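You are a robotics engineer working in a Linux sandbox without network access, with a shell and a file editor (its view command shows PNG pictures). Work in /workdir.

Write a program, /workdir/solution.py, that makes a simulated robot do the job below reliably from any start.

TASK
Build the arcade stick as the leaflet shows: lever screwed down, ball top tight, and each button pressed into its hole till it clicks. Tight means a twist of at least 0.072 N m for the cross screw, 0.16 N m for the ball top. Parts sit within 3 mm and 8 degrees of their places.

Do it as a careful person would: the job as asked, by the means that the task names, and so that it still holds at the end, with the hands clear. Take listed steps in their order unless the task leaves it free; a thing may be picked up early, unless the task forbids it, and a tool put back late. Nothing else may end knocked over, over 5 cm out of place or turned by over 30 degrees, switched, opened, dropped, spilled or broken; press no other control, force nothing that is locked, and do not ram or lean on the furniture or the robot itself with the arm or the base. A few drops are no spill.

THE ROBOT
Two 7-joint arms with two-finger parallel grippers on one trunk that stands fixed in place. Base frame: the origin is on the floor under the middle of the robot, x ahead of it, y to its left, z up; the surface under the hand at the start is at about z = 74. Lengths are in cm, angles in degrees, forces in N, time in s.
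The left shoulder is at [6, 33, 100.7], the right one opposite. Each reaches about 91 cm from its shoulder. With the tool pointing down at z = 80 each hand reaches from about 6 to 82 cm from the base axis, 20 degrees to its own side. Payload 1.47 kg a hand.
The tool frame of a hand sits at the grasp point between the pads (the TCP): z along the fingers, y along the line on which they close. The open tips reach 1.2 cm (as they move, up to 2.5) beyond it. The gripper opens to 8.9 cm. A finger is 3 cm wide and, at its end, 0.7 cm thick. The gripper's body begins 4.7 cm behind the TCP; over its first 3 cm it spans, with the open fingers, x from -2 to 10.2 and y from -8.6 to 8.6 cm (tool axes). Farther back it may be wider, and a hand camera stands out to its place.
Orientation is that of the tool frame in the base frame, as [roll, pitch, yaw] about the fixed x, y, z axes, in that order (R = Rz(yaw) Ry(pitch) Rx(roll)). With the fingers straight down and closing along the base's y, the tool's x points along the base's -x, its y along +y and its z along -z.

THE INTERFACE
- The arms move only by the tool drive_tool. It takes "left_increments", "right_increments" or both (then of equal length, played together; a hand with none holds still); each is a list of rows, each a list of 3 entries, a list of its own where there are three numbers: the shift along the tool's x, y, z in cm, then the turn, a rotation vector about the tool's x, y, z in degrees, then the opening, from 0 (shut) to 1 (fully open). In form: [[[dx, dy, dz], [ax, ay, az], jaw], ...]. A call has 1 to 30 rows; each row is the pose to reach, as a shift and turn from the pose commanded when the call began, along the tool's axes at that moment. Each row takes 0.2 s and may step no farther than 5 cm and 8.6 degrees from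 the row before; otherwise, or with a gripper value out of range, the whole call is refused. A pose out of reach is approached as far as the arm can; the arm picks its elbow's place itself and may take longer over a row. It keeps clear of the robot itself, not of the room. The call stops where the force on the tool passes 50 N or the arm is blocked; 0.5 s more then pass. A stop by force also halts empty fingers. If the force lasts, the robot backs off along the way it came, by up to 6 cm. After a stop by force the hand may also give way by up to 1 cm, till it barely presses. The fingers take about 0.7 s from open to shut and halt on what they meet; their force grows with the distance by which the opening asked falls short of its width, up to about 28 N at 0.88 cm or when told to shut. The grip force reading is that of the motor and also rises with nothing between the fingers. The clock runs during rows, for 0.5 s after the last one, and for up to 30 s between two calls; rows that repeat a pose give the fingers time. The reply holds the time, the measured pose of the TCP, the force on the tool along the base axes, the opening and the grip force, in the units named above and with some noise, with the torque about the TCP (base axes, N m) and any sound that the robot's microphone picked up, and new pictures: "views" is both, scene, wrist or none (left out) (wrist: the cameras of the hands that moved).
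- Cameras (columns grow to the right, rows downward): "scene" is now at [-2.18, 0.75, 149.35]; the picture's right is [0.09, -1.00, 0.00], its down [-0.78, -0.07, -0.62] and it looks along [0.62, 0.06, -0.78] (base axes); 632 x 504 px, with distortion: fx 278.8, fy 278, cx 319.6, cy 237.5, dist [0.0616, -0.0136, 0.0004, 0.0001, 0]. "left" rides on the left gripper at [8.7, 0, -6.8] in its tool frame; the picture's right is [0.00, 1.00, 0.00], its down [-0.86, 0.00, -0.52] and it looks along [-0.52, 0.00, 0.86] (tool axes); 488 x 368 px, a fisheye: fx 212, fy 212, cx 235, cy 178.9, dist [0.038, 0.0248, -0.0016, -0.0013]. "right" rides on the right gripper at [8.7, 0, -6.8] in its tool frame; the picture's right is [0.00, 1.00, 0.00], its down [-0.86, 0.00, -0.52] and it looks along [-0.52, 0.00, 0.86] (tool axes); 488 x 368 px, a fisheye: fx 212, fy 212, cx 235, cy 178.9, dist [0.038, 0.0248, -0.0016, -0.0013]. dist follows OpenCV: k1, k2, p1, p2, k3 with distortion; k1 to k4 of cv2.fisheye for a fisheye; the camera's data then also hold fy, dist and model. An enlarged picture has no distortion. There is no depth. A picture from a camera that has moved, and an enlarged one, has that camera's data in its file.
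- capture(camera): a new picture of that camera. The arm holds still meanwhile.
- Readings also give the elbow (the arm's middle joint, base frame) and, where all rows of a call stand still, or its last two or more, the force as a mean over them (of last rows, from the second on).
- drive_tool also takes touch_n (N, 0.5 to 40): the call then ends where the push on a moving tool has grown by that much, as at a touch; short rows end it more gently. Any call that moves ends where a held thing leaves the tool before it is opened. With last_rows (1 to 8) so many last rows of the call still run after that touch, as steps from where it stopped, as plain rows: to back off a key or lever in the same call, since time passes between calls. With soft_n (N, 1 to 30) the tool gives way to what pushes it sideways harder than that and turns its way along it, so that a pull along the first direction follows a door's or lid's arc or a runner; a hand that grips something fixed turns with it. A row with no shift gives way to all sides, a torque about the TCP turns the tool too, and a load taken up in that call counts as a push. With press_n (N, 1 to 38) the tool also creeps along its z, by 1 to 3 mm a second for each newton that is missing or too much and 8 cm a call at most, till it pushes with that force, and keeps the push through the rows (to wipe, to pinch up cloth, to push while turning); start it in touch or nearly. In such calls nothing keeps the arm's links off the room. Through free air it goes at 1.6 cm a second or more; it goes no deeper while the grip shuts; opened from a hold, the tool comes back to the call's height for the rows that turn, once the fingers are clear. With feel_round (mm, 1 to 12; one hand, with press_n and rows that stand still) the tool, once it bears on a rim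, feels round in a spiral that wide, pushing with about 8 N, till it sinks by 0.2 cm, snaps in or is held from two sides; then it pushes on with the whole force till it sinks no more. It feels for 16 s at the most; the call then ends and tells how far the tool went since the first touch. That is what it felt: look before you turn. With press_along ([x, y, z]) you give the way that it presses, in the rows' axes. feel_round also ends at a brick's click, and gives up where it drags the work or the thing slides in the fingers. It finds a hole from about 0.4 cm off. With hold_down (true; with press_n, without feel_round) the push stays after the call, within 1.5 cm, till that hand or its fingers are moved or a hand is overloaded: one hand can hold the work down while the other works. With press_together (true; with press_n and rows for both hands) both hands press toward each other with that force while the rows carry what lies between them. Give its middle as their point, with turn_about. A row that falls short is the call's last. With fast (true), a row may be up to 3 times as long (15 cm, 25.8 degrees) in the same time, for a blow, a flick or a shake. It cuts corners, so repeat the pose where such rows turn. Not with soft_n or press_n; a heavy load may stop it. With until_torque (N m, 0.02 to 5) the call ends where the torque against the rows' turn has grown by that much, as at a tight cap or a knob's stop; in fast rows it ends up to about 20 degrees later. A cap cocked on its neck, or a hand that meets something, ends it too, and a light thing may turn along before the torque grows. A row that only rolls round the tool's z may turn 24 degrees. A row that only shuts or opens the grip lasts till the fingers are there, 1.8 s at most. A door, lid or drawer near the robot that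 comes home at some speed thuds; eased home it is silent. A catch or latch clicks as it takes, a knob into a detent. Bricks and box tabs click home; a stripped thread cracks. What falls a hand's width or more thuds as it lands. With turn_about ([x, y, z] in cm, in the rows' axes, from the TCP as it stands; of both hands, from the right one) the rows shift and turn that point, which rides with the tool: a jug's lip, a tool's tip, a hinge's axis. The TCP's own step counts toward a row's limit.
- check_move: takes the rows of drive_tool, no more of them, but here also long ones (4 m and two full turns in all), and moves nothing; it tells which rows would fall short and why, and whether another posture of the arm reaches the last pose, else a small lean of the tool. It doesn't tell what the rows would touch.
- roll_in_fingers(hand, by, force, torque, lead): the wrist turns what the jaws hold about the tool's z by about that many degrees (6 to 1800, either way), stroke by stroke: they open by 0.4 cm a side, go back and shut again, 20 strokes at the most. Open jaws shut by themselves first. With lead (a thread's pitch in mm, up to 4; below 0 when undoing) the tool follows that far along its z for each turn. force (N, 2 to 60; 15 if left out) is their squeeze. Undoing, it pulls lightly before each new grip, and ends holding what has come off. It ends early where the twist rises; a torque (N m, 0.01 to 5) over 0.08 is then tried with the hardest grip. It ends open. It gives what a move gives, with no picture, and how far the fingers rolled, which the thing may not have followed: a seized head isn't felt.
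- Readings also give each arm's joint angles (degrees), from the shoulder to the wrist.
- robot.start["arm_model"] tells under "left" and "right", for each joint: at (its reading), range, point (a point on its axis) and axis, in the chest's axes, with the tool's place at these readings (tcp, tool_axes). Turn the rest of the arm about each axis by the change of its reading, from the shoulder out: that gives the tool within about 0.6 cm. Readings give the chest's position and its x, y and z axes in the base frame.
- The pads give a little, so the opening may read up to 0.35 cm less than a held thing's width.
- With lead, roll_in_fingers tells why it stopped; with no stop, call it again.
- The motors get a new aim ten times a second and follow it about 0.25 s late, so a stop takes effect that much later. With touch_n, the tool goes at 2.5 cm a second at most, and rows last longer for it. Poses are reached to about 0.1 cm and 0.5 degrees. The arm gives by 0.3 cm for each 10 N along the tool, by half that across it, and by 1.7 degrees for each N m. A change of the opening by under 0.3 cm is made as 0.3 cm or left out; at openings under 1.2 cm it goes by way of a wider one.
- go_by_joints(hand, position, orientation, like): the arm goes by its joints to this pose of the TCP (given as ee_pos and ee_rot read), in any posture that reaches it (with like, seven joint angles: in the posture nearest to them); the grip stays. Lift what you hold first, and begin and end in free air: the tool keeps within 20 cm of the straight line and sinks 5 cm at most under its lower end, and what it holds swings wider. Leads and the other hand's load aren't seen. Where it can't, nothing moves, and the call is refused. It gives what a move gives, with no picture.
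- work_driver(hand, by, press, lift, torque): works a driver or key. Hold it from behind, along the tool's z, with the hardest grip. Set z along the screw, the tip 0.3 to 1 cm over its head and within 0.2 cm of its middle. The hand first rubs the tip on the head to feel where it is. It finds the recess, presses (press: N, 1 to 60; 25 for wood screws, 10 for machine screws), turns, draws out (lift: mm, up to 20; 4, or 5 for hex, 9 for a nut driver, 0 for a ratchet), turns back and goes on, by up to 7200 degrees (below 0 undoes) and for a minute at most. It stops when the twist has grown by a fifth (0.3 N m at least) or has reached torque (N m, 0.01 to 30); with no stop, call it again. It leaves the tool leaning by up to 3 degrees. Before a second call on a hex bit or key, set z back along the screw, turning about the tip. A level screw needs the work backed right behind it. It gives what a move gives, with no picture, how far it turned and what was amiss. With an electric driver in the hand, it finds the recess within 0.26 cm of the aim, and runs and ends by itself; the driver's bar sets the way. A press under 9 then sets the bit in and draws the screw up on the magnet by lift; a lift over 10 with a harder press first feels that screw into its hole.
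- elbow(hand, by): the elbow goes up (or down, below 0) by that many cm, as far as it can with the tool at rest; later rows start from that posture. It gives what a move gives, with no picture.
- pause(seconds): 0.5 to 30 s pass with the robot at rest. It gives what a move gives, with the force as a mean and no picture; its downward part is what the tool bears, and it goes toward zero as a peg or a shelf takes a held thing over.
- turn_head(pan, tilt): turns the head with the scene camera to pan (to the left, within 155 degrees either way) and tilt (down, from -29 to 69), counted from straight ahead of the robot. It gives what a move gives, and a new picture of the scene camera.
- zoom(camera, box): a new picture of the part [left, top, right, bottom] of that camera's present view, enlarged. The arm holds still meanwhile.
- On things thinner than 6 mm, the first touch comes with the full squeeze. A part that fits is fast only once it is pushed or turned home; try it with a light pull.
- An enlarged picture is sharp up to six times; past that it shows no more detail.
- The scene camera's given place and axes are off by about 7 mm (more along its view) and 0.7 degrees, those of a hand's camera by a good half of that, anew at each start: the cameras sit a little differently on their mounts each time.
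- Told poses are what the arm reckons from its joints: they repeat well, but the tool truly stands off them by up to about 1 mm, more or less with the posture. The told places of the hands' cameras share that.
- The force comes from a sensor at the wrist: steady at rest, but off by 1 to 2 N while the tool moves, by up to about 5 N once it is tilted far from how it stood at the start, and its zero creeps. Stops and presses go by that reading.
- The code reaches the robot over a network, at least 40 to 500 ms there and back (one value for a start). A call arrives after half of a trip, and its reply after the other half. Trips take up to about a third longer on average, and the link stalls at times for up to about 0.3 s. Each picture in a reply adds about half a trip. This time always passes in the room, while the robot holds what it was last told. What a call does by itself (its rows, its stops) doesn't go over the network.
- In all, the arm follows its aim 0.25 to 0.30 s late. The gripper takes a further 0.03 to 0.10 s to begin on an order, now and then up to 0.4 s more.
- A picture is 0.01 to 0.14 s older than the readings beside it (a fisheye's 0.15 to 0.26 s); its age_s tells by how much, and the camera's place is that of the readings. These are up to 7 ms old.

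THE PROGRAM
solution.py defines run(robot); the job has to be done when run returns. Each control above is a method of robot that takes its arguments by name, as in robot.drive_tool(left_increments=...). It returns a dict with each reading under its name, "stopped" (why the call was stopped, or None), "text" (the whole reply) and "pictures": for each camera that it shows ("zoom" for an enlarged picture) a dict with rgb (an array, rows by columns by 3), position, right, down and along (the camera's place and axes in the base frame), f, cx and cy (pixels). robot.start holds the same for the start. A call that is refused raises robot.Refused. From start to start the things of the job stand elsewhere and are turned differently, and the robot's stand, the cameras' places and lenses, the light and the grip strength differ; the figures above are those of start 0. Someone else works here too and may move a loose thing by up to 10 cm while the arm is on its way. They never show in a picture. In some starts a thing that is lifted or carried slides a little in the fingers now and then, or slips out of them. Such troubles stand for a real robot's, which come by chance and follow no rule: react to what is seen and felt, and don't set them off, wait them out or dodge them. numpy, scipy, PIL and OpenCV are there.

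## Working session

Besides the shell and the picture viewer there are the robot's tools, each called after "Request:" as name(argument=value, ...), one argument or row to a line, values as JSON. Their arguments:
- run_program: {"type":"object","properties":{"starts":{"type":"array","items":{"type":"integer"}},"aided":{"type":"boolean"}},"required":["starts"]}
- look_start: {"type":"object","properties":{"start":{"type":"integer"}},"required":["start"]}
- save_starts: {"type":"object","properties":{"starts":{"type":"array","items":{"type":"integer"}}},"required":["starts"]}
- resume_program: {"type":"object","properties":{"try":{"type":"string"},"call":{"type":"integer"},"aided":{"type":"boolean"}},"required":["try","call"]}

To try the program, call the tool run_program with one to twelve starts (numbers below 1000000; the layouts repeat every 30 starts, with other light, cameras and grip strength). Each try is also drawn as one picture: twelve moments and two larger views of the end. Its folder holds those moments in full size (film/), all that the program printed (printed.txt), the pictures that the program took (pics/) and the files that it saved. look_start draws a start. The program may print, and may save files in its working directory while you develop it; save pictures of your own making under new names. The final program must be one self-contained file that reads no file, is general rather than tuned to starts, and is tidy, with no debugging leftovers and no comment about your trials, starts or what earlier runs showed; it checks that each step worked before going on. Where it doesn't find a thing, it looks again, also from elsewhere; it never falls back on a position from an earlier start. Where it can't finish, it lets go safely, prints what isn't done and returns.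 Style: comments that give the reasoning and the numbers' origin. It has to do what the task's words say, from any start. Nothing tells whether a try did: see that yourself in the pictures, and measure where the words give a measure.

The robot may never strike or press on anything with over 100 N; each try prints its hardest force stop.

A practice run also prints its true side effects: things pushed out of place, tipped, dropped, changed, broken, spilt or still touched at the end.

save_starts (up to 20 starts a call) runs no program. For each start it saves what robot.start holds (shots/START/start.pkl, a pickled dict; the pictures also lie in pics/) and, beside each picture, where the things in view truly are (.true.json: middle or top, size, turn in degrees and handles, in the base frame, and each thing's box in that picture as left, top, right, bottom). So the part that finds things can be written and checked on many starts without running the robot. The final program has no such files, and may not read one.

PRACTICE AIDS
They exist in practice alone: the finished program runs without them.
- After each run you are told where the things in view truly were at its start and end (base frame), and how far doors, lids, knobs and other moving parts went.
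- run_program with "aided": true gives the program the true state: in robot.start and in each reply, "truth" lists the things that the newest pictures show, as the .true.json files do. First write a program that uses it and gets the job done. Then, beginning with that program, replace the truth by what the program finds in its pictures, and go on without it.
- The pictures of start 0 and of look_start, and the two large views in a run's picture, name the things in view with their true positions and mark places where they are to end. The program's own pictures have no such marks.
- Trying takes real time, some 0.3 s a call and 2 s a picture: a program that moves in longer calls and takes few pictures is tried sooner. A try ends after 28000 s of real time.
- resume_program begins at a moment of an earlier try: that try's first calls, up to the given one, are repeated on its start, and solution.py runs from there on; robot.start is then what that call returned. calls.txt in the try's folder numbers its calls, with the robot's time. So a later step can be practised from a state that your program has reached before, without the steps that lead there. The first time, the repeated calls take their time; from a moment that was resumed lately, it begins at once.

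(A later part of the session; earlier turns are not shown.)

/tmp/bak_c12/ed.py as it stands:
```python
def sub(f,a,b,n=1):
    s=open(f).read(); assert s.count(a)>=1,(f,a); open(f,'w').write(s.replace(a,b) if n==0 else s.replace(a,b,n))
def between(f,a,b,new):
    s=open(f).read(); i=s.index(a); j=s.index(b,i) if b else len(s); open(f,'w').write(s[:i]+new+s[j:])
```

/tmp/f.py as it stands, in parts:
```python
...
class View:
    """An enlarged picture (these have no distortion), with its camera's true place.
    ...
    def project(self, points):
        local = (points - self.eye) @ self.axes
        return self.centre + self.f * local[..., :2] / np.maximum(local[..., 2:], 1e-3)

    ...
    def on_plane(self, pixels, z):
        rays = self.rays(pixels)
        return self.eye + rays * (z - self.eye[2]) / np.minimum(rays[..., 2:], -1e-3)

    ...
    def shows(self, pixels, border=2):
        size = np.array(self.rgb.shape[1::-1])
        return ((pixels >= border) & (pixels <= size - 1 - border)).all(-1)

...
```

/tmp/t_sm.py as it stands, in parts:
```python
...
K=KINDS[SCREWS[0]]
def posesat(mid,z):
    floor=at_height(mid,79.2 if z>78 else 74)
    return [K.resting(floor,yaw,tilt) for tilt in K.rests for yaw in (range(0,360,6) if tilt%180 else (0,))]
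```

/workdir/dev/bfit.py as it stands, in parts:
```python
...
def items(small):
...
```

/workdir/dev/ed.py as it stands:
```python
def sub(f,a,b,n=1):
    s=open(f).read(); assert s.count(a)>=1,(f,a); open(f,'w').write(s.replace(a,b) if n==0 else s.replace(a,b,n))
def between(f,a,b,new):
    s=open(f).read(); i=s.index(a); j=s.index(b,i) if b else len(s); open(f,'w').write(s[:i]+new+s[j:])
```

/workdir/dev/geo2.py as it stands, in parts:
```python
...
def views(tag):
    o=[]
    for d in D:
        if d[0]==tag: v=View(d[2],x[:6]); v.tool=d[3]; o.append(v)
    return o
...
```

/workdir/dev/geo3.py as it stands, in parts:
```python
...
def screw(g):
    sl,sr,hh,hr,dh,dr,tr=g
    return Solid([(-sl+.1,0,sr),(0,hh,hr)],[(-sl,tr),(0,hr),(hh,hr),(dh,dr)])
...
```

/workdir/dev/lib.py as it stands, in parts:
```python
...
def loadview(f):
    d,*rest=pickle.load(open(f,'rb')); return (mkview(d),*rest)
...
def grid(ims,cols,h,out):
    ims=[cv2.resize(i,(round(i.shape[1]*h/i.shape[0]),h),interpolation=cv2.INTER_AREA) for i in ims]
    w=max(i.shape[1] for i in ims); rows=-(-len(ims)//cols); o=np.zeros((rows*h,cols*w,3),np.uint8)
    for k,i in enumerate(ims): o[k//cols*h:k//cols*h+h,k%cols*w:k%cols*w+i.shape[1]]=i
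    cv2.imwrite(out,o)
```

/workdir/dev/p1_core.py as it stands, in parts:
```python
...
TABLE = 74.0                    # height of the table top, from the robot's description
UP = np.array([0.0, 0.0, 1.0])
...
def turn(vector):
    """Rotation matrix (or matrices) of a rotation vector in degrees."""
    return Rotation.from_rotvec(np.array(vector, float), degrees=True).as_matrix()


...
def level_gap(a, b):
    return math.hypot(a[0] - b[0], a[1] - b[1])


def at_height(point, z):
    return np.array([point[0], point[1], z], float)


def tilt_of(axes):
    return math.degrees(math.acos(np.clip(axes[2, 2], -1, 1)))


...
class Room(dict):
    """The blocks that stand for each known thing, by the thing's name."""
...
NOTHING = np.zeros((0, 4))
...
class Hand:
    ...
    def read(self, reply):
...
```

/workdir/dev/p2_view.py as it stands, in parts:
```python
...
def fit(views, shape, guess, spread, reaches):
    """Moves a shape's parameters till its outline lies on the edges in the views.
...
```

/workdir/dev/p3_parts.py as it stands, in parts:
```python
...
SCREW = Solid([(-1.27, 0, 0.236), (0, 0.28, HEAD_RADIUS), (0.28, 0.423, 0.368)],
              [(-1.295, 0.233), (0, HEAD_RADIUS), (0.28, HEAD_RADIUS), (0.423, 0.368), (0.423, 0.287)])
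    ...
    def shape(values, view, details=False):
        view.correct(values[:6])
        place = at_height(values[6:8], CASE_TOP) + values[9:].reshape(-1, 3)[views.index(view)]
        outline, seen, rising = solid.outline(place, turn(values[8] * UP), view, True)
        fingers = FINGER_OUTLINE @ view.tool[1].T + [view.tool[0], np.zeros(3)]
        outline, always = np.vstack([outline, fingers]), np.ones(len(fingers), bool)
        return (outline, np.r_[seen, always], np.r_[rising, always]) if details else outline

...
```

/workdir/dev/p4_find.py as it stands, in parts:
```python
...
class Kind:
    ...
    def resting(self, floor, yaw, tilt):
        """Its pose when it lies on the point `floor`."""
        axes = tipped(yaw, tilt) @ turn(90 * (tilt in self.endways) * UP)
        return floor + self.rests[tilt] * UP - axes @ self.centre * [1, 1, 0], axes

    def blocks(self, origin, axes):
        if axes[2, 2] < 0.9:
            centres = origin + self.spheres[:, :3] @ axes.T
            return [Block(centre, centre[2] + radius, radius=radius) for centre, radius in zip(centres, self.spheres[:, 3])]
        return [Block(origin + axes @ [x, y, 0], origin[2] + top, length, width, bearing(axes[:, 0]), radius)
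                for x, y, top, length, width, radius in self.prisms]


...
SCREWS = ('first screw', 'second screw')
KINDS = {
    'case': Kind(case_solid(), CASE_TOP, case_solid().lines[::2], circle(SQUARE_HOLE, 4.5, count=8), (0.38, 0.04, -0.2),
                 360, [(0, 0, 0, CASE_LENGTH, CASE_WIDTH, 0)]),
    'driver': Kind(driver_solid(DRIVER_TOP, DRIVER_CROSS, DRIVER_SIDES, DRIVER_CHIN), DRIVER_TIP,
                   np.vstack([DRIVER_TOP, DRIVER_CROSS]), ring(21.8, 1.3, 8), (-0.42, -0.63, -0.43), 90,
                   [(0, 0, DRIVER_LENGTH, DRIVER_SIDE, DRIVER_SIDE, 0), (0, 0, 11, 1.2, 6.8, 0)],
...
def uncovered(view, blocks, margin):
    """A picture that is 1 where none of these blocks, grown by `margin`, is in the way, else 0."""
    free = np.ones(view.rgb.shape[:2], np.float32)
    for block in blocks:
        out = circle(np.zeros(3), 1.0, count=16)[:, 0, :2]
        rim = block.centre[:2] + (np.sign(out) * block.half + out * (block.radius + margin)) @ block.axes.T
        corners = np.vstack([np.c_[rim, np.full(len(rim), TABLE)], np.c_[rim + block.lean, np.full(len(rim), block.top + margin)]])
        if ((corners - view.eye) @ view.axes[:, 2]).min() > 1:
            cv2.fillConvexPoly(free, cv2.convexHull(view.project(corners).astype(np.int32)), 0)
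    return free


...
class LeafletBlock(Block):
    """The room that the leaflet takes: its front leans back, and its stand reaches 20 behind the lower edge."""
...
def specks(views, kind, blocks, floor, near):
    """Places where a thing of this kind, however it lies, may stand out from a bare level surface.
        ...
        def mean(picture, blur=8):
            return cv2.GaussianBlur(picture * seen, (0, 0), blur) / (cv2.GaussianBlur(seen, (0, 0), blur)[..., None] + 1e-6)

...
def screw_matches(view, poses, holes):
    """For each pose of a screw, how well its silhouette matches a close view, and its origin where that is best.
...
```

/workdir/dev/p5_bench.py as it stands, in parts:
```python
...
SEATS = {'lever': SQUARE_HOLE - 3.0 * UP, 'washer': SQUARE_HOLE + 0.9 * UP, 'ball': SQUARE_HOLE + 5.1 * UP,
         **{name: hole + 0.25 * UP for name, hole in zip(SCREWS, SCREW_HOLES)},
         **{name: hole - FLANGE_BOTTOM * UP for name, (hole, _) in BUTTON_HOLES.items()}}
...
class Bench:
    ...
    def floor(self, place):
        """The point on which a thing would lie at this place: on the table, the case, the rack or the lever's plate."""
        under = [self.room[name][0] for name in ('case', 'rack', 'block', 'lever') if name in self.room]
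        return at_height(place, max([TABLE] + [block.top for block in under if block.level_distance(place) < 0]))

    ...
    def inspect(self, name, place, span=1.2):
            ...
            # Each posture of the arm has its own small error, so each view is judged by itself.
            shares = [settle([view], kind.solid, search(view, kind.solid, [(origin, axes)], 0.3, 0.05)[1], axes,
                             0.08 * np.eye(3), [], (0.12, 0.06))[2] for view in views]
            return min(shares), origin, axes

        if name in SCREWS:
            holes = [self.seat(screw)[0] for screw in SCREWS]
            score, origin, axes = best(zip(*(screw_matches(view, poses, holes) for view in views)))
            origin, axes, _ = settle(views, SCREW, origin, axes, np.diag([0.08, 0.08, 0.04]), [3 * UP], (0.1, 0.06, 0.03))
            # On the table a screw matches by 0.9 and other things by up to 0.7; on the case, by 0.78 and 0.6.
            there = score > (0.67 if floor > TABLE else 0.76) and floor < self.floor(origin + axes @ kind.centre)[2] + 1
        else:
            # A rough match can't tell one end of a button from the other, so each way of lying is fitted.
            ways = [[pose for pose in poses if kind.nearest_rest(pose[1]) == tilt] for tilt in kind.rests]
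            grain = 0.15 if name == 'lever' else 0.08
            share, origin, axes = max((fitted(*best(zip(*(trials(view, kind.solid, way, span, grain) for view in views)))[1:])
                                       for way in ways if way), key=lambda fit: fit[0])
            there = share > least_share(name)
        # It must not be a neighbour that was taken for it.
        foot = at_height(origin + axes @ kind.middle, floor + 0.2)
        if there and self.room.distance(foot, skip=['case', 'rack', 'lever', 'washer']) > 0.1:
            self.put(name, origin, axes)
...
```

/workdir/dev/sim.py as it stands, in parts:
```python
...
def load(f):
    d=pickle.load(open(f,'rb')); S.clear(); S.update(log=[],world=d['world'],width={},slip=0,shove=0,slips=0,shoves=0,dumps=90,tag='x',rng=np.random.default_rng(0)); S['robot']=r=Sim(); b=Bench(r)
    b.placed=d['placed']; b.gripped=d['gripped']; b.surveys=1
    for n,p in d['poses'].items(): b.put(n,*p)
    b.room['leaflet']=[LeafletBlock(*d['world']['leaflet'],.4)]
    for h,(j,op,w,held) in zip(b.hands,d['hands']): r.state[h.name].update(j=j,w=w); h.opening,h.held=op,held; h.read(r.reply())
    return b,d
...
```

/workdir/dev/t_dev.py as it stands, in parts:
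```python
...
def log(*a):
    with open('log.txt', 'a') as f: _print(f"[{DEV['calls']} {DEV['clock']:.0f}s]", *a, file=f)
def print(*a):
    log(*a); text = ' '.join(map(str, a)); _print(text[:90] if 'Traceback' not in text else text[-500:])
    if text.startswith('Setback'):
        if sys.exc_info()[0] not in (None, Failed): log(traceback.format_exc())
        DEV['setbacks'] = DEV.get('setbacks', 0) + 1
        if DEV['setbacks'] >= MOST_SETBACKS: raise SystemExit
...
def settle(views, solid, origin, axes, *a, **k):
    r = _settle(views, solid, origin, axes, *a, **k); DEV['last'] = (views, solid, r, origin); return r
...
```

```bash
cd /workdir/runs; for s in 321 302 303; do echo "=== $s"; grep -v "inspect \(red\|ball\)\|on case \(red\|ball\)\|sight . \(case\|driver\)\|held\|lower\|STEP" 060_start$s/log.txt | awk '/DROP/{n++} n>=3' | cut -c1-170 | head -42; done; echo; grep -B8 "first screw is not where" 060_start321/log.txt | cut -c1-200
```

```text
=== 321
[916 1586s] DROP [-9.1 -7.4  0. ] [53.7  7.4 83.3] [([-7.8, 3.4, 0.3], 0), ([-9.1, -7.4, 0.3], 80)]
[916 1586s] Setback: test drop.
[1024 1762s]  on case second screw [[54.0, 7.7], [64.5, 4.3], [64.6, 9.4], [68.5, 11.9]]
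[1024 1762s]  inspect second screw [82.62  6.11 74.35] None #235 q 1.00 
[1024 1762s]  inspect second screw [82.45  7.85 74.35] None #236 q 1.00 
[1024 1762s]  inspect second screw [84.23 -4.28 74.35] None #237 q 1.00 
[1024 1762s]  inspect second screw [93.13  8.52 74.35] None #238 q 1.00 
[1024 1762s]  inspect second screw [84.52 -5.99 74.35] None #239 q 1.00 
[1024 1762s]  inspect second screw [84.68 -1.78 74.35] None #240 q 1.00 
[1024 1762s]  inspect second screw [ 86.48 -25.68  74.35] None #241 q 1.00 
[1024 1762s]  inspect second screw [88.03 11.92 74.35] None #242 q 1.00 
[1024 1762s]  inspect second screw [91.63  1.92 74.35] None #243 q 1.00 
[1024 1762s]  inspect second screw [93.93  0.82 74.35] None #244 q 1.00 
[1024 1762s]  inspect second screw [91.55  4.05 74.35] None #245 q 1.00 
[1024 1762s]  inspect second screw [ 87.23 -12.88  74.35] None #246 q 1.00 
[1024 1762s]  inspect second screw [93.05 -5.15 74.35] None #247 q 1.00 
[1024 1762s]  inspect second screw [ 95.95 -11.75  74.35] None #248 q 1.00 
[1024 1762s]  inspect second screw [ 80.83 -13.98  74.35] None #249 q 1.00 
[1024 1762s]  inspect second screw [88.72  8.71 74.35] None #250 q 1.00 
[1024 1762s]  inspect second screw [ 80.85 -29.17  74.35] None #251 q 1.00 
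[1032 1775s]  inspect second screw [79.45 12.05 74.35] False #253 q 0.15 
[1032 1775s]  inspect second screw [90.85 -8.75 74.35] None #255 q 0.15 
[1032 1775s]  inspect second screw [87.12  3.11 74.35] None #257 q 0.15 
[1032 1775s]  inspect second screw [ 87.88 -10.78  74.35] None #259 q 0.15 
[1039 1791s]  inspect second screw [79.42 -9.89 74.35] False #260 q 0.25 
[1039 1791s]  inspect second screw [93.35 -1.55 74.35] None #261 q 0.25 
[1039 1791s]  inspect second screw [87.88 -8.68 74.35] None #262 q 0.25 
[1049 1811s]  inspect second screw [79.38  9.12 74.35] False #264 q 0.16 
[1049 1811s]  inspect second screw [88.85 -5.15 74.35] None #266 q 0.16 
[1049 1811s]  inspect second screw [89.43 -2.28 74.35] None #268 q 0.16 
[1049 1811s]  inspect second screw [88.13 -0.98 74.35] None #270 q 0.16 
[1049 1811s]  inspect second screw [89.45 -0.45 74.35] None #272 q 0.16 
[1049 1811s]  inspect second screw [97.95 -8.15 74.35] None #274 q 0.16 
[1049 1811s]  inspect second screw [88.83 -6.88 74.35] None #276 q 0.16 
[1049 1811s]  inspect second screw [88.15  0.55 74.35] None #278 q 0.16 
[1049 1811s]  inspect second screw [91.53 -4.28 74.35] None #280 q 0.16 
[1049 1811s]  inspect second screw [86.63  5.72 74.35] None #282 q 0.16 
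[1049 1811s]  inspect second screw [ 91.78 -21.48  74.35] None #284 q 0.16 
[1049 1811s]  inspect second screw [86.45  7.05 74.35] None #286 q 0.16 
[1049 1811s]  inspect second screw [ 80.95 -22.77  74.35] None #288 q 0.16 
[1049 1811s]  inspect second screw [ 82.72 -10.59  74.35] None #290 q 0.16 
[1049 1811s]  inspect second screw [ 92.45 -15.75  74.35] None #292 q 0.16 
=== 302
[1208 2122s] DROP [-11.5   0.    0. ] [57.9 18.8 82. ] [([-15.2, 1.9, -4.9], 80), ([-11.4, 0.1, 0.3], 80)]
[1208 2122s] Setback: test drop.
[1311 2276s]  on case first screw [[58.1, 19.1], [58.0, 9.0], [61.1, -6.7], [56.5, 12.7]]
[1311 2276s]  inspect first screw [84.11 20.72 74.35] None #313 q 0.00 
[1311 2276s]  inspect first screw [86.41  9.22 74.35] None #314 q 0.00 
[1311 2276s]  inspect first screw [ 87.76 -11.79  74.35] None #315 q 0.00 
[1311 2276s]  inspect first screw [85.8  10.96 74.35] None #316 q 0.00 
[1311 2276s]  inspect first screw [88.42 -9.59 74.35] None #317 q 0.00 
[1319 2286s]  inspect first screw [80.6  23.06 74.35] False #319 q 0.15 
[1319 2286s]  inspect first screw [ 87.3  -13.14  74.35] None #321 q 0.15 
[1319 2286s]  inspect first screw [90.61 25.92 74.35] None #323 q 0.15 
[1319 2286s]  inspect first screw [95.2  11.66 74.35] None #325 q 0.15 
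[1327 2296s]  inspect first screw [80.92  9.71 74.35] False #327 q 0.17 
[1327 2296s]  inspect first screw [ 82.32 -16.29  74.35] None #329 q 0.17 
[1335 2309s]  inspect first screw [80.71 25.22 74.35] False #331 q 0.15 
[1335 2309s]  inspect first screw [87.56  0.91 74.35] None #333 q 0.15 
[1335 2309s]  inspect first screw [82.26 12.51 74.35] None #335 q 0.15 
[1335 2309s]  inspect first screw [94.66 -3.09 74.35] None #337 q 0.15 
[1335 2309s]  inspect first screw [92.96 -7.19 74.35] None #339 q 0.15 
[1346 2328s]  inspect first screw [ 81.1  -15.44  74.35] False #341 q 0.08 
[1346 2328s]  inspect first screw [82.41 -0.58 74.35] None #343 q 0.08 
[1346 2328s]  inspect first screw [89.    3.76 74.35] None #345 q 0.08 
[1346 2328s]  inspect first screw [89.1   1.66 74.35] None #347 q 0.08 
[1346 2328s]  inspect first screw [89.9  -7.44 74.35] None #349 q 0.08 
[1354 2339s]  inspect first screw [ 72.8  -62.4   74.35] False #351 q 0.11 
[1365 2360s]  inspect first screw [58.15 19.06 79.2 ] True #353 q 0.58 err [-0.05  0.02  0.17] tilt 80.0/80
[1365 2360s]  on case second screw [[58.0, 9.0], [58.3, 18.0], [61.1, -6.7], [56.5, 12.7]]
[1365 2360s]  inspect second screw [84.11 20.72 74.35] None #354 q 0.00 
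[1365 2360s]  inspect second screw [86.41  9.22 74.35] None #355 q 0.00 
[1365 2360s]  inspect second screw [ 87.76 -11.79  74.35] None #356 q 0.00 
[1365 2360s]  inspect second screw [85.8  10.96 74.35] None #357 q 0.00 
[1365 2360s]  inspect second screw [88.42 -9.59 74.35] None #358 q 0.00 
[1373 2374s]  inspect second screw [80.6  23.06 74.35] False #360 q 0.12 
[1373 2374s]  inspect second screw [ 87.3  -13.14  74.35] None #362 q 0.12 
[1373 2374s]  inspect second screw [90.61 25.92 74.35] None #364 q 0.12 
[1373 2374s]  inspect second screw [95.2  11.66 74.35] None #366 q 0.12 
[1381 2384s]  inspect second screw [80.92  9.71 74.35] False #368 q 0.17 
[1381 2384s]  inspect second screw [ 82.32 -16.29  74.35] None #370 q 0.17 
[1389 2392s]  inspect second screw [80.71 25.22 74.35] False #372 q 0.10 
[1389 2392s]  inspect second screw [87.56  0.91 74.35] None #374 q 0.10 
[1389 2392s]  inspect second screw [82.26 12.51 74.35] None #376 q 0.10 
[1389 2392s]  inspect second screw [94.66 -3.09 74.35] None #378 q 0.10 
=== 303
[755 1089s] DROP [-8.9 -4.   0. ] [56.1 11.7 81.8] [([-7.9, 3.5, 0.3], 0), ([-8.2, -4.3, 0.5], 67)]
[755 1089s] Setback: test drop.
[863 1239s]  seat second screw False h 0.24 #138 q 0.19 err [ 0.91 -0.05 -0.48] tilt 0.0/67
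[879 1262s]  inspect second screw [56.61 10.86 79.45] True #140 q 0.48 err [0.08 0.18 0.13] tilt 80.0/67
[879 1262s]  survey []
[883 1265s]  sight l second screw #141 q 0.37 err [-0.19 -0.08  0.13] tilt 80.0/67
[887 1274s]  grip second screw l lean 0 reach 54 w 2.2 at [54.27  9.82 82.03]
[887 1274s] Setback: the fingers did not get hold of the second screw.
[996 1427s]  seat second screw False h 0.16 #146 q 0.25 err [ 1.04 -0.49 -0.55] tilt 0.0/67
[1012 1451s]  inspect second screw [56.62 10.88 79.45] True #148 q 0.52 err [ 0.03 -0.03  0.13] tilt 80.0/67
[1012 1451s]  survey []
[1017 1460s]  sight l second screw #149 q 0.27 err [ 0.91 -0.96  0.12] tilt 80.0/67
[1017 1460s]  grip second screw l lean 0 reach 55 w 2.17 at [56.73 12.55 86.07]
[1017 1460s] Setback: the second screw is not where it was.
[1126 1610s]  seat second screw False h -0.13 #154 q 0.16 err [ 1.12 -0.35 -0.84] tilt 0.0/67
[1142 1634s]  inspect second screw [56.61 10.88 79.45] True #156 q 0.58 err [ 0.03 -0.04  0.11] tilt 80.0/67
[1142 1634s]  survey []
[1146 1642s]  sight l second screw #157 q 0.26 err [ 0.91 -0.98  0.11] tilt 80.0/67
[1146 1642s]  grip second screw l lean 0 reach 55 w 2.17 at [56.77 12.56 86.  ]
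[1146 1642s] Setback: the second screw is not where it was.
[1256 1788s]  seat second screw False h -0.14 #162 q 0.21 err [ 1.12 -0.35 -0.84] tilt 0.0/67
[1272 1812s]  inspect second screw [56.61 10.86 79.45] True #164 q 0.61 err [ 0.   -0.03  0.14] tilt 80.0/67
[1272 1812s]  survey []
[1276 1820s]  sight l second screw #165 q 0.22 err [ 0.93 -0.87  0.15] tilt 80.0/67
[1276 1820s]  grip second screw l lean 0 reach 55 w 2.2 at [56.78 12.59 86.05]
[1276 1820s] Setback: the second screw is not where it was.
[1276 1820s] END real 1890

[513 862s]  survey []
[520 885s]  sight r first screw #157 q 0.56 err [ 0.05 -0.06  0.05] tilt 180.0/180
[523 891s]  grip first screw r lean 25 reach 77 w 0.4 at [73.72  4.28 77.61]
[527 904s]   lower touch off [ 0.02 -0.05  0.31] F [ 0.8 -0.4 -0.6]
[529 907s]  set down [35.08 -6.17 81.51]
[537 918s]  inspect first screw [36.  -6.  74.9] True #159 q 0.60 err [-0.01  0.    0.01] tilt 180.0/180
[544 939s]  sight l first screw #160 q 0.01 err [8.52 3.96 0.01] tilt 180.0/180
[544 939s]  grip first screw l lean -40 reach 51 w 2.08 at [36.94 -7.11 81.29]
[544 939s] Setback: the first screw is not where it was.
```

```bash
cd /workdir/runs; grep -v "None #\|inspect \(red\|ball\)\|on case \(red\|ball\)\|sight . \(case\|driver\)\|held\|lower\|STEP" 060_start321/log.txt | awk '/DROP/{n++} n>=3' | cut -c1-150 | grep -v "74.35" | head -30; cd /workdir/dev; cat <<'E' | ./r.sh
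ims=[]
import re
def add(s,ns):
    for n in ns:
        for f in glob.glob(f'/workdir/runs/060_start{s}/m{n:03d}*.jpg'):
            im=cv2.imread(f); cv2.putText(im,f'{s} {os.path.basename(f)[1:12]}',(5,30),0,1,(0,0,255),2); ims.append(im)
add(303,[138,139,140,141,147,148,149])
L=open('/workdir/runs/060_start321/log.txt').read().split('DROP')[3]
ns=[int(m.group(1)) for m in re.finditer(r'inspect second screw \[5[34]\.\d+ +7\.\d+ +79\.2 *\] \w+ #(\d+)',L)]
print(ns); add(321,[k for n in ns for k in (n-1,n)])
add(321,[159,160])
grid(ims,5,330,'/tmp/a.jpg')
E
```

```text
[916 1586s] DROP [-9.1 -7.4  0. ] [53.7  7.4 83.3] [([-7.8, 3.4, 0.3], 0), ([-9.1, -7.4, 0.3], 80)]
[916 1586s] Setback: test drop.
[1024 1762s]  on case second screw [[54.0, 7.7], [64.5, 4.3], [64.6, 9.4], [68.5, 11.9]]
[1078 1866s]  inspect second screw [54.01  7.75 79.2 ] False #304 q 0.40 
[1086 1879s]  inspect second screw [64.52  4.25 79.2 ] False #306 q 0.14 
[1094 1891s]  inspect second screw [64.57  9.35 79.2 ] False #308 q 0.25 
[1102 1905s]  inspect second screw [52.51  7.6  85.  ] False #310 q 0.56 
[1113 1930s]  inspect second screw [36.27 -6.32 75.57] False #312 q 0.04 
[1124 1951s]  inspect second screw [57.65  6.45 79.45] False #314 q 0.36 
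[1124 1951s]  survey ['second screw MISSING']
[1124 1951s] Setback: the second screw is nowhere to be seen.
[1232 2104s]  on case second screw [[53.9, 7.6], [58.7, 4.1]]
[1264 2159s]  inspect second screw [53.89  7.64 79.2 ] False #384 q 0.58 
[1272 2173s]  inspect second screw [58.7   4.08 79.2 ] False #386 q 0.23 
[1280 2187s]  inspect second screw [52.51  7.6  85.  ] False #388 q 0.51 
[1291 2209s]  inspect second screw [36.27 -6.32 75.57] False #390 q 0.06 
[1302 2231s]  inspect second screw [57.63  6.45 79.45] False #392 q 0.27 
[1302 2231s]  survey ['second screw MISSING']
[1302 2231s] Setback: the second screw is nowhere to be seen.
[1410 2397s]  on case second screw [[53.9, 7.6], [64.4, 9.3]]
[1447 2464s]  inspect second screw [53.94  7.62 79.2 ] True #439 q 0.58 err [ 0.05  0.09 -0.  ] tilt 80.0/80
[1447 2464s]  survey []
[1451 2474s]  sight l second screw #440 q 0.77 err [-0.04  0.01  0.02] tilt 80.0/80
[1454 2480s]  grip second screw l lean 15 reach 55 w 0.92 at [54.59  7.8  82.08]
[1460 2493s]  set down [36.64 -6.77 80.8 ]
[1471 2514s]  inspect second screw [35.95 -5.94 74.37] True #442 q 0.57 err [-0.  -0.   0.1] tilt 80.0/80
[1478 2527s]  sight l second screw #443 q 0.65 err [-0.    0.03  0.11] tilt 80.0/80
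[1481 2534s]  grip second screw l lean 0 reach 51 w 0.88 at [36.98 -7.45 76.58]
[1515 2582s]  seat second screw True h 0.49 #448 q 0.86 err [0.02 0.06 0.01] tilt 0.0/0
[1515 2582s] END real 2490
[304, 384, 439]
```

View /tmp/a.jpg

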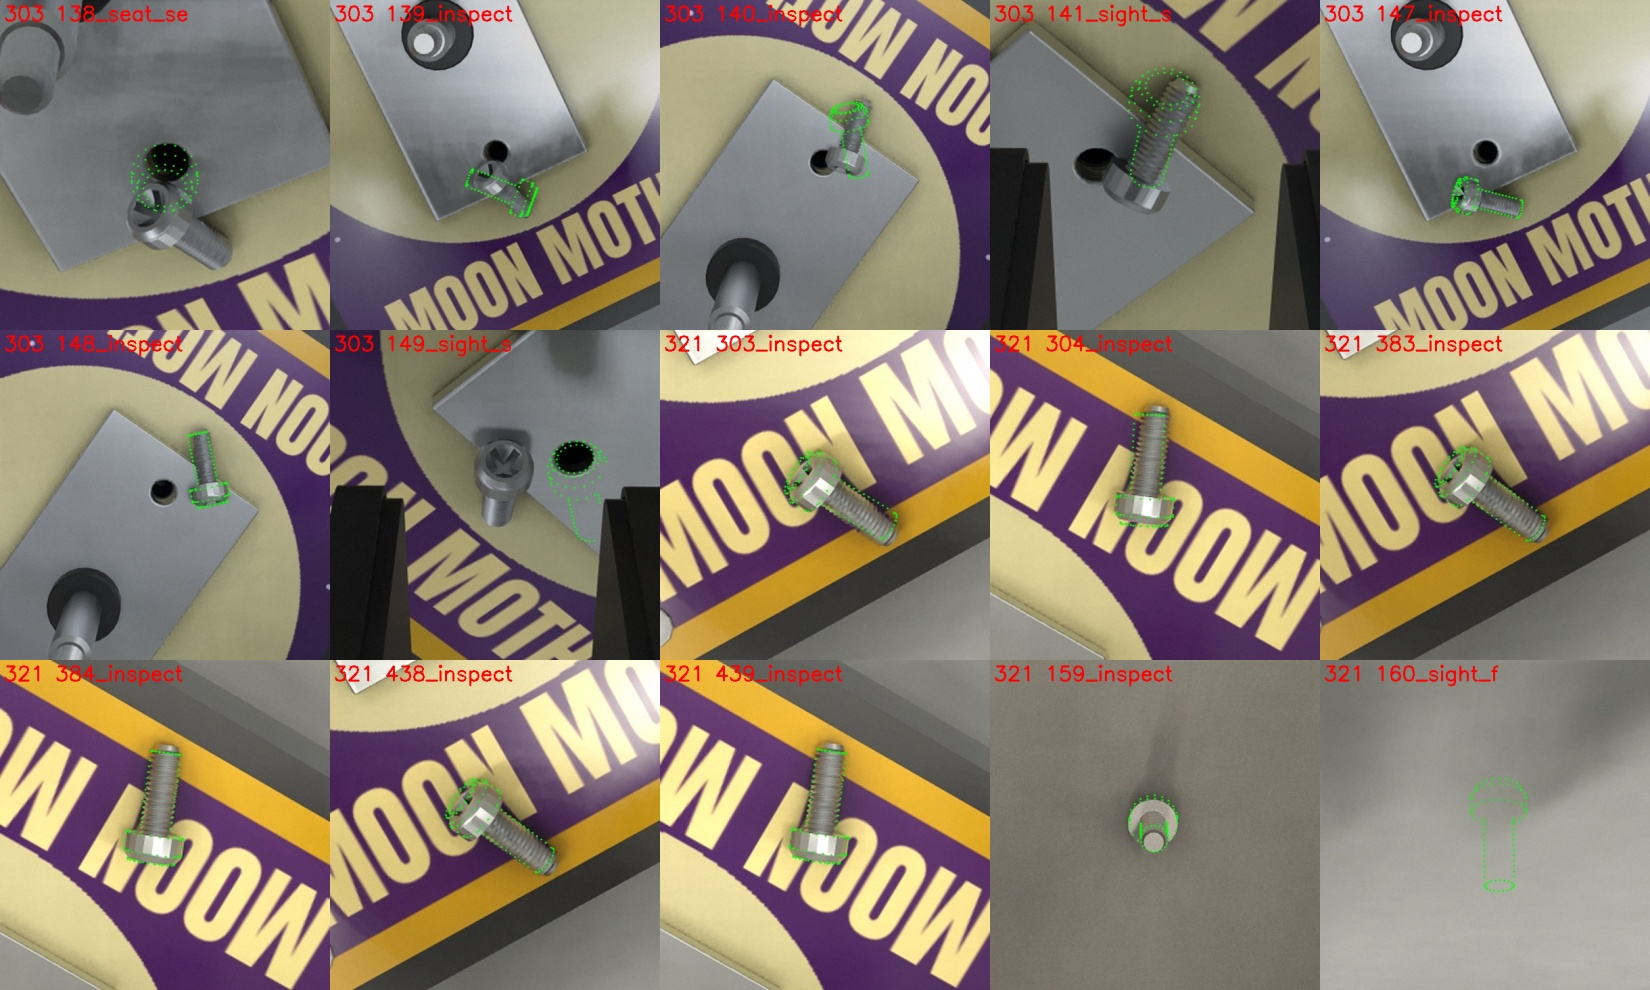

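```bash
cd /workdir/dev; cat rv.py | head -30; cat <<'E' | ./r.sh
exec(open('/tmp/t_sm.py').read())
for s,pairs in ((321,[(303,304),(383,384),(438,439),(305,306),(307,308),(309,310),(313,314),(385,386),(391,392)]),(303,[(139,140),(147,148)])):
  for pair in pairs:
    vs=[loadview(glob.glob(f'/workdir/runs/060_start{s}/v{n:03d}*')[0]) for n in pair]
    T=vs[0][4]; views=[v[0] for v in vs]
    cs=T['arcade stick case']; Ac=turn(cs['yaw']*UP); oc=np.array(cs['centre'])-Ac@[.15,0,-2.6]
    holes=[oc+Ac@SEATS[n] for n in SCREWS]
    mid=views[0].on_plane(np.array(views[0].rgb.shape[1::-1])/2-.5,79.5)
    opt=max(zip(*(screw_matches(v,posesat(mid,79.5),holes) for v in views)),key=lambda m:np.mean([x[0] for x in m])-.15*min(level_gap(m[0][1],m[-1][1]),1))
    sc,o,A=max(opt,key=lambda m:m[0])
    o2,A2,q=settle(views,SCREW,o,A,np.diag([.08,.08,.1]),[3*UP,6*A[:,1]],(.15,.1,.06,.03),K.centre)
    print(s,pair,[round(x[0],2) for x in opt],'gap',round(level_gap(opt[0][1],opt[1][1]),2),'q',round(q,2),'tilt',round(tilt_of(A2)),o2+A2@K.centre,[(x['centre'],x['tilt']) for x in T['screws'] if x['tilt']>10])
E
grep -n "on case second\|survey \[" /workdir/runs/060_start302/log.txt | tail -8 | cut -c1-200; ls /workdir/runs/060_start302/pics | tail -3
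```

```text
from fake import *
import json
def run_views(d,n=11):
    st=pickle.load(open(d+'/s01.pkl','rb')); out=[]
    for k,f in enumerate(sorted(glob.glob(d+'/pics/*_zoom.json'),key=lambda f:int(os.path.basename(f).split('_')[0]))[:n]):
        p=json.load(open(f)); p['rgb']=cv2.imread(f[:-5]+'.png')[:,:,::-1]
        e=np.zeros(6) if k<3 else st['hands'][int(p['position'][1]<0)][1]
        v=View(p,e); v.tool=None; v.load=NOTHING; v.err=e; out.append(v)
    return out
321 (303, 304) [0.45, 0.67] gap 0.17 q 0.68 tilt 79 [53.703  7.494 79.617] [([53.6, 7.4, 79.5], 80)]
321 (383, 384) [0.5, 0.67] gap 0.06 q 0.57 tilt 78 [53.715  7.48  79.608] [([53.6, 7.4, 79.5], 80)]
321 (438, 439) [0.5, 0.67] gap 0.13 q 0.75 tilt 79 [53.697  7.492 79.671] [([53.6, 7.4, 79.5], 80)]
321 (305, 306) [0.58, 0.38] gap 0.28 q 0.16 tilt 84 [65.571  2.476 79.585] []
321 (307, 308) [0.57, 0.26] gap 0.03 q 0.43 tilt 84 [65.145  7.895 79.623] []
321 (309, 310) [0.53, 0.66] gap 0.11 q 0.64 tilt 80 [53.693  7.497 79.532] [([53.6, 7.4, 79.5], 80)]
321 (313, 314) [0.67, 0.46] gap 0.17 q 0.41 tilt 86 [57.101  4.995 79.511] [([53.6, 7.4, 79.5], 80)]
321 (385, 386) [0.49, 0.52] gap 0.27 q 0.27 tilt 88 [57.598  4.36  79.54 ] [([53.6, 7.4, 79.5], 80)]
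321 (391, 392) [0.66, 0.46] gap 0.1 q 0.42 tilt 86 [57.052  5.012 79.507] [([53.6, 7.4, 79.5], 80)]
303 (139, 140) [0.64, 0.7] gap 0.01 q 0.43 tilt 74 [55.854 11.116 79.544] [([55.8, 11.0, 79.7], 67)]
303 (147, 148) [0.69, 0.8] gap 0.07 q 0.55 tilt 87 [55.689 11.383 79.583] [([55.6, 11.3, 79.7], 67)]
232:[1083 1874s]  on case second screw [[58.0, 9.0], [59.7, 18.1], [61.1, -6.6], [59.1, 13.0]]
263:[1167 2028s]  survey ['second screw MISSING']
304:[1365 2360s]  on case second screw [[58.0, 9.0], [58.3, 18.0], [61.1, -6.7], [56.5, 12.7]]
333:[1470 2550s]  survey ['second screw MISSING']
350:[1615 2772s]  on case second screw [[57.9, 9.1], [56.8, 12.7], [61.1, -6.6], [60.4, 18.2]]
380:[1703 2940s]  survey ['second screw MISSING']
387:[1807 3100s]  on case second screw [[57.9, 9.2], [57.2, 12.9], [61.1, -6.6], [61.6, 13.4]]
417:[1904 3269s]  survey ['second screw MISSING']
985_zoom.png
990_zoom.json
990_zoom.png
```

```bash
cd /workdir/dev; cat > /tmp/t_pairs.py <<'E'
exec(open('/tmp/t_sm.py').read())
import re
def pairs(run):
    seen=set()
    for m in re.finditer(r'inspect \w+ screw \[([^\]]*)\] (True|False) #(\d+)',open(f'/workdir/runs/{run}/log.txt').read()):
        p=np.array(m.group(1).split(),float); n=int(m.group(3))
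        fs=[glob.glob(f'/workdir/runs/{run}/v{k:03d}_inspect*screw.pkl') for k in (n-1,n)]
        if p[2]<78 or not all(fs): continue
        vs=[loadview(f[0]) for f in fs]
        if np.abs(vs[0][1]-vs[1][1]).max()>1e-6: continue
        key=(tuple(np.round(p*1.5)),str(vs[0][4].get('screws')))
        if key in seen: continue
        seen.add(key); yield n,p,[v[0] for v in vs],vs[0][4],vs[0][3]
E
cat <<'E' | ./r.sh
exec(open('/tmp/t_pairs.py').read())
for s in (321,302,303,310):
  for n,p,views,T,o0 in pairs(f'060_start{s}'):
    if o0[2]<78: continue
    cs=T['arcade stick case']; Ac=turn(cs['yaw']*UP); oc=np.array(cs['centre'])-Ac@[.15,0,-2.6]
    holes=[oc+Ac@SEATS[k] for k in SCREWS]
    fl=at_height(p,79.45 if abs(p[2]-79.45)<.01 else 79.2)
    poses=[K.resting(fl,yaw,tilt) for tilt in K.rests for yaw in (range(0,360,6) if tilt%180 else (0,))]
    opt=max(zip(*(screw_matches(v,poses,holes) for v in views)),key=lambda m:np.mean([x[0] for x in m])-.15*min(level_gap(m[0][1],m[-1][1]),1))
    sc,o,A=max(opt,key=lambda m:m[0])
    ways=[turned@turn([0,a,0]) for turned in (A,turn(180*UP)@A) for a in (-13,0,12)]
    fits=[settle(views,SCREW,o+(A-w)@K.centre,w,np.diag([.1,.1,.1]),[3*UP],(.15,.1,.06,.03),K.centre) for w in ways]
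    o2,A2,q=max(fits,key=lambda f:f[2]); c=o2+A2@K.centre
    x=min(T['screws'],key=lambda x:level_gap(c,np.array(x['centre'])))
    print(s,n,'sc %.2f q %.2f sum %.2f'%(sc,q,sc+q),np.round([f[2] for f in fits],2),'tilt',round(tilt_of(A2)),x['tilt'],'err',(c-x['centre']).round(2))
E
```

```text
321 88 sc 0.71 q 0.60 sum 1.31 [0.46 0.39 0.6  0.45 0.46 0.41] tilt 92 80 err [-0.06  0.08  0.15]
321 304 sc 0.67 q 0.67 sum 1.34 [0.41 0.67 0.56 0.43 0.42 0.47] tilt 80 80 err [0.1  0.1  0.11]
321 306 sc 0.58 q 0.15 sum 0.73 [0.11 0.15 0.12 0.06 0.05 0.05] tilt 80 0 err [ 1.08 -4.01  0.08]
321 308 sc 0.57 q 0.43 sum 1.00 [0.31 0.43 0.37 0.26 0.32 0.42] tilt 80 0 err [0.64 1.39 0.14]
321 310 sc 0.66 q 0.72 sum 1.38 [0.53 0.72 0.58 0.44 0.45 0.54] tilt 80 80 err [0.09 0.09 0.04]
321 314 sc 0.65 q 0.38 sum 1.04 [0.32 0.38 0.33 0.27 0.23 0.37] tilt 80 80 err [ 3.5  -2.42  0.29]
321 384 sc 0.67 q 0.60 sum 1.27 [0.55 0.6  0.5  0.36 0.42 0.37] tilt 80 80 err [0.1  0.07 0.16]
321 386 sc 0.52 q 0.33 sum 0.86 [0.25 0.21 0.33 0.33 0.24 0.24] tilt 92 80 err [ 3.96 -3.03 -0.03]
302 64 sc 0.77 q 0.63 sum 1.40 [0.47 0.63 0.44 0.45 0.45 0.44] tilt 80 80 err [ 0.08 -0.08  0.24]
302 113 sc 0.78 q 0.61 sum 1.39 [0.47 0.61 0.55 0.46 0.49 0.42] tilt 80 80 err [ 0.08 -0.06  0.22]
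302 155 sc 0.78 q 0.57 sum 1.35 [0.47 0.57 0.47 0.46 0.51 0.46] tilt 80 80 err [ 0.06 -0.05  0.22]
302 157 sc 0.38 q 0.10 sum 0.48 [0.08 0.09 0.09 0.07 0.1  0.1 ] tilt 80 80 err [ 7.2  -7.57  0.06]
302 159 sc 0.53 q 0.22 sum 0.75 [0.22 0.21 0.18 0.11 0.14 0.13] tilt 67 80 err [8.88 0.28 0.08]
302 161 sc 0.67 q 0.60 sum 1.27 [0.56 0.6  0.51 0.47 0.44 0.45] tilt 80 80 err [-0.03  0.04 -0.11]
302 165 sc 0.73 q 0.68 sum 1.41 [0.54 0.68 0.57 0.4  0.47 0.48] tilt 80 80 err [-0.07 -0.02 -0.03]
302 212 sc 0.36 q 0.12 sum 0.48 [0.05 0.07 0.1  0.11 0.12 0.07] tilt 80 80 err [ -3.1  -12.76   5.27]
302 214 sc 0.73 q 0.70 sum 1.42 [0.45 0.7  0.45 0.35 0.38 0.39] tilt 80 80 err [-0.06  0.1  -0.08]
302 250 sc 0.56 q 0.20 sum 0.76 [0.18 0.16 0.12 0.2  0.17 0.11] tilt 67 80 err [  5.73 -21.43  -0.31]
302 253 sc 0.69 q 0.67 sum 1.35 [0.56 0.67 0.6  0.47 0.47 0.49] tilt 80 80 err [ 0.01  0.06 -0.14]
302 255 sc 0.72 q 0.79 sum 1.51 [0.52 0.79 0.65 0.38 0.45 0.48] tilt 80 80 err [-0.11 -0.02  0.23]
302 295 sc 0.38 q 0.14 sum 0.52 [0.05 0.07 0.08 0.14 0.14 0.11] tilt 80 0 err [19.41 -5.16  4.66]
302 297 sc 0.52 q 0.22 sum 0.74 [0.21 0.22 0.16 0.1  0.09 0.11] tilt 80 0 err [21.05  2.65  4.7 ]
302 299 sc 0.55 q 0.17 sum 0.72 [0.17 0.07 0.1  0.15 0.09 0.13] tilt 67 0 err [ 20.57 -21.91   4.61]
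302 305 sc 0.65 q 0.35 sum 1.00 [0.22 0.31 0.35 0.24 0.24 0.28] tilt 92 0 err [15.11 -1.34  4.78]
302 353 sc 0.76 q 0.62 sum 1.38 [0.41 0.62 0.46 0.43 0.45 0.47] tilt 80 80 err [0.01 0.06 0.24]
302 394 sc 0.36 q 0.17 sum 0.53 [0.17 0.16 0.15 0.1  0.15 0.17] tilt 67 80 err [-1.69 -8.8   0.14]
302 396 sc 0.77 q 0.62 sum 1.39 [0.42 0.62 0.44 0.4  0.41 0.46] tilt 80 80 err [0.01 0.06 0.23]
302 398 sc 0.54 q 0.18 sum 0.72 [0.16 0.11 0.12 0.15 0.18 0.13] tilt 80 80 err [  3.47 -25.75  -0.16]
302 400 sc 0.77 q 0.73 sum 1.50 [0.59 0.73 0.66 0.52 0.5  0.52] tilt 80 80 err [0.01 0.07 0.26]
302 404 sc 0.67 q 0.34 sum 1.00 [0.25 0.32 0.31 0.27 0.23 0.34] tilt 92 80 err [-3.46 -5.21  0.37]
302 449 sc 0.37 q 0.12 sum 0.49 [0.05 0.07 0.09 0.08 0.12 0.04] tilt 80 0 err [-5.4  -5.74  0.01]
302 451 sc 0.55 q 0.28 sum 0.83 [0.28 0.23 0.21 0.22 0.22 0.22] tilt 67 0 err [-6.66 -2.82  0.19]
302 453 sc 0.52 q 0.20 sum 0.72 [0.15 0.13 0.15 0.2  0.17 0.13] tilt 67 0 err [ -0.27 -22.62   0.  ]
302 455 sc 0.50 q 0.34 sum 0.84 [0.28 0.24 0.31 0.28 0.34 0.32] tilt 80 0 err [-3.06 -0.33  0.1 ]
302 459 sc 0.58 q 0.28 sum 0.86 [0.27 0.26 0.28 0.21 0.24 0.18] tilt 92 0 err [-6.48 -2.71  0.34]
302 495 sc 0.48 q 0.22 sum 0.70 [0.22 0.17 0.2  0.2  0.17 0.15] tilt 67 0 err [-5.32 -2.78  0.06]
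303 43 sc 0.71 q 0.76 sum 1.46 [0.51 0.76 0.52 0.36 0.36 0.33] tilt 80 80 err [ 0.05 -0.06  0.1 ]
303 81 sc 0.85 q 0.63 sum 1.48 [0.49 0.63 0.46 0.43 0.4  0.43] tilt 80 80 err [-0.07 -0.12  0.13]
303 85 sc 0.54 q 0.26 sum 0.80 [0.26 0.26 0.23 0.25 0.25 0.19] tilt 80 80 err [ 3.86 -5.66  0.26]
303 130 sc 0.61 q 0.36 sum 0.97 [0.27 0.36 0.35 0.23 0.19 0.34] tilt 80 0 err [-7.47 -1.62  0.18]
303 140 sc 0.69 q 0.49 sum 1.18 [0.49 0.45 0.48 0.38 0.39 0.38] tilt 67 67 err [0.05 0.11 0.16]
303 148 sc 0.80 q 0.79 sum 1.58 [0.79 0.57 0.63 0.43 0.55 0.5 ] tilt 67 67 err [0.07 0.05 0.12]
310 51 sc 0.70 q 0.46 sum 1.15 [0.43 0.46 0.42 0.36 0.33 0.36] tilt 80 80 err [-0.   -0.03  0.33]
310 97 sc 0.70 q 0.57 sum 1.27 [0.41 0.57 0.56 0.55 0.47 0.43] tilt 80 80 err [-0.05 -0.09 -0.  ]
```

```bash
cd /workdir/dev && python3 - <<'E'
from ed import *
between('p5_bench.py','''            origin, axes, _ = settle(views, SCREW, origin, axes, np.diag([0.08, 0.08, 0.04])''','''        else:
            # A rough match''','''            # On the case, either end may lie up on the lever's plate, and the print may make one end look like the other.
            ways = [turn(yaw * UP) @ axes @ turn([0, tilt, 0]) for yaw in (0, 180) for tilt in (0, -13, 12)]
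            origin, axes, share = max((settle(views, SCREW, origin + (axes - way) @ kind.centre, way, np.diag([0.1, 0.1, 0.06]),
                                              [3 * UP], (0.15, 0.1, 0.06, 0.03), kind.centre)
                                       for way in ways[:1 if floor == TABLE else None]), key=lambda fit: fit[2])
            # On the table a screw matches by 0.9 and other things by up to 0.7. On the case it takes the outline
            # too to tell them apart: together a screw gets about 1.35, and other things 1.05 at most.
            there = score > 0.76 if floor == TABLE else score + share > 1.1 and self.floor(origin)[2] > TABLE
''')
sub('p4_find.py','''        if ((corners - view.eye) @ view.axes[:, 2]).min() > 1:
            cv2''','''        corners = corners[(corners - view.eye) @ view.axes[:, 2] > 1]
        if len(corners):
            cv2''')
E
cd /workdir/runs/060_start302; python3 - <<'E'
import glob,json,os,numpy as np
fs=sorted(glob.glob('pics/*_zoom.json'),key=lambda f:int(os.path.basename(f).split('_')[0]))
for f in fs:
    n=int(os.path.basename(f).split('_')[0])
    if 1210<n<1312:
        p=json.load(open(f)); print(n,np.round(p['position']),round(p['f']))
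E
ls s*.pkl; grep -n "STEP" log.txt
```

```text
1214 [ 43.  13. 102.] 1661
1218 [ 36.  13. 102.] 1691
1222 [37. 11. 93.] 1136
1227 [39. 22. 92.] 1093
1231 [59. 14. 98.] 1090
1235 [52. 12. 98.] 1155
1241 [40. 14. 92.] 1547
1255 [ 38. -25.  93.] 1528
1259 [ 35. -17.  93.] 1517
1266 [ 45. -16.  87.] 1509
1277 [65. 26. 94.] 288
1281 [ -2.  -0. 149.] 488
1282 [ -2.  -0. 149.] 504
1283 [ -2.  -0. 149.] 425
1287 [ 42.  42. 114.] 380
1291 [ 68.  42. 114.] 384
1295 [ 68.  14. 114.] 380
1299 [ 42.  14. 114.] 384
1303 [ 36.  28. 114.] 381
1307 [ 54.  54. 114.] 385
1311 [ 77.  32. 114.] 383
s00.pkl
s01.pkl
s02.pkl
s03.pkl
s04.pkl
1:[0 0s] STEP survey (real 0)
9:[135 238s] STEP bring_case_within_reach (real 218)
22:[172 304s] STEP set_lever_in lever (real 284)
30:[197 361s] STEP set_screw_in first screw (real 343)
343:[1511 2613s] STEP set_screw_in second screw (real 2395)
```

```bash
cd /workdir/dev; cat > /tmp/t_surv.py <<'E'
import json
def survey_views(d,lo,hi):
    st=pickle.load(open(d+'/s01.pkl','rb')); out=[]
    for f in sorted(glob.glob(d+'/pics/*_zoom.json'),key=lambda f:int(os.path.basename(f).split('_')[0])):
        n=int(os.path.basename(f).split('_')[0]); p=json.load(open(f))
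        if lo<n<hi and abs(p['position'][2]-114)<1.5:
            p['rgb']=cv2.imread(f[:-5]+'.png')[:,:,::-1]
            v=View(p,st['hands'][int(p['position'][1]<0)][1]); v.tool=None; v.load=NOTHING; out.append(v)
    return out
def room_of(d,k):
    st=pickle.load(open(d+f'/s{k:02d}.pkl','rb')); room=Room()
    for n,(o,A) in st['poses'].items(): room[n]=KINDS[n].blocks(o,A)
    b=LeafletBlock.__new__(LeafletBlock); b.__dict__.update(st['room']['leaflet'][0]); room['leaflet']=[b]
    return st,room
E
cat <<'E' | ./r.sh
exec(open('/tmp/t_surv.py').read())
d='/workdir/runs/060_start302'
views=survey_views(d,1283,1380); st,room=room_of(d,4); print(len(views))
o,A=st['poses']['case']; P=o+A@[-15.2,1.9,-4.9]; print(P)
print(np.array(specks(views,KINDS[SCREWS[0]],room.blocks(),TABLE,[P+[1,-3,0]])).round(1)[:12])
ims=[]
for v in views:
    p=v.project(P)
    if v.shows(p,30):
        im=bgr(v); m=uncovered(v,room.blocks(),.45); im[m==0]=(im[m==0]*.6+[0,0,60]).astype(np.uint8); x,y=p.astype(int); ims.append(cv2.resize(im[y-30:y+30,x-30:x+30],None,fx=5,fy=5,interpolation=cv2.INTER_CUBIC))
grid(ims,5,300,'/tmp/a.jpg')
E
```

```text
19
[59.43  22.661 74.357]
[[44.1  5.7 74.4]
 [41.1 -0.5 74.4]
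 [43.2  7.6 74.4]
 [55.9 52.9 74.4]
 [32.5 42.2 74.4]
 [43.1 24.4 74.4]
 [31.5 -9.9 74.4]
 [41.9  1.7 74.4]
 [36.9 49.5 74.4]
 [31.2  9.5 74.4]
 [42.6 -1.8 74.4]
 [30.8  7.3 74.4]]
```

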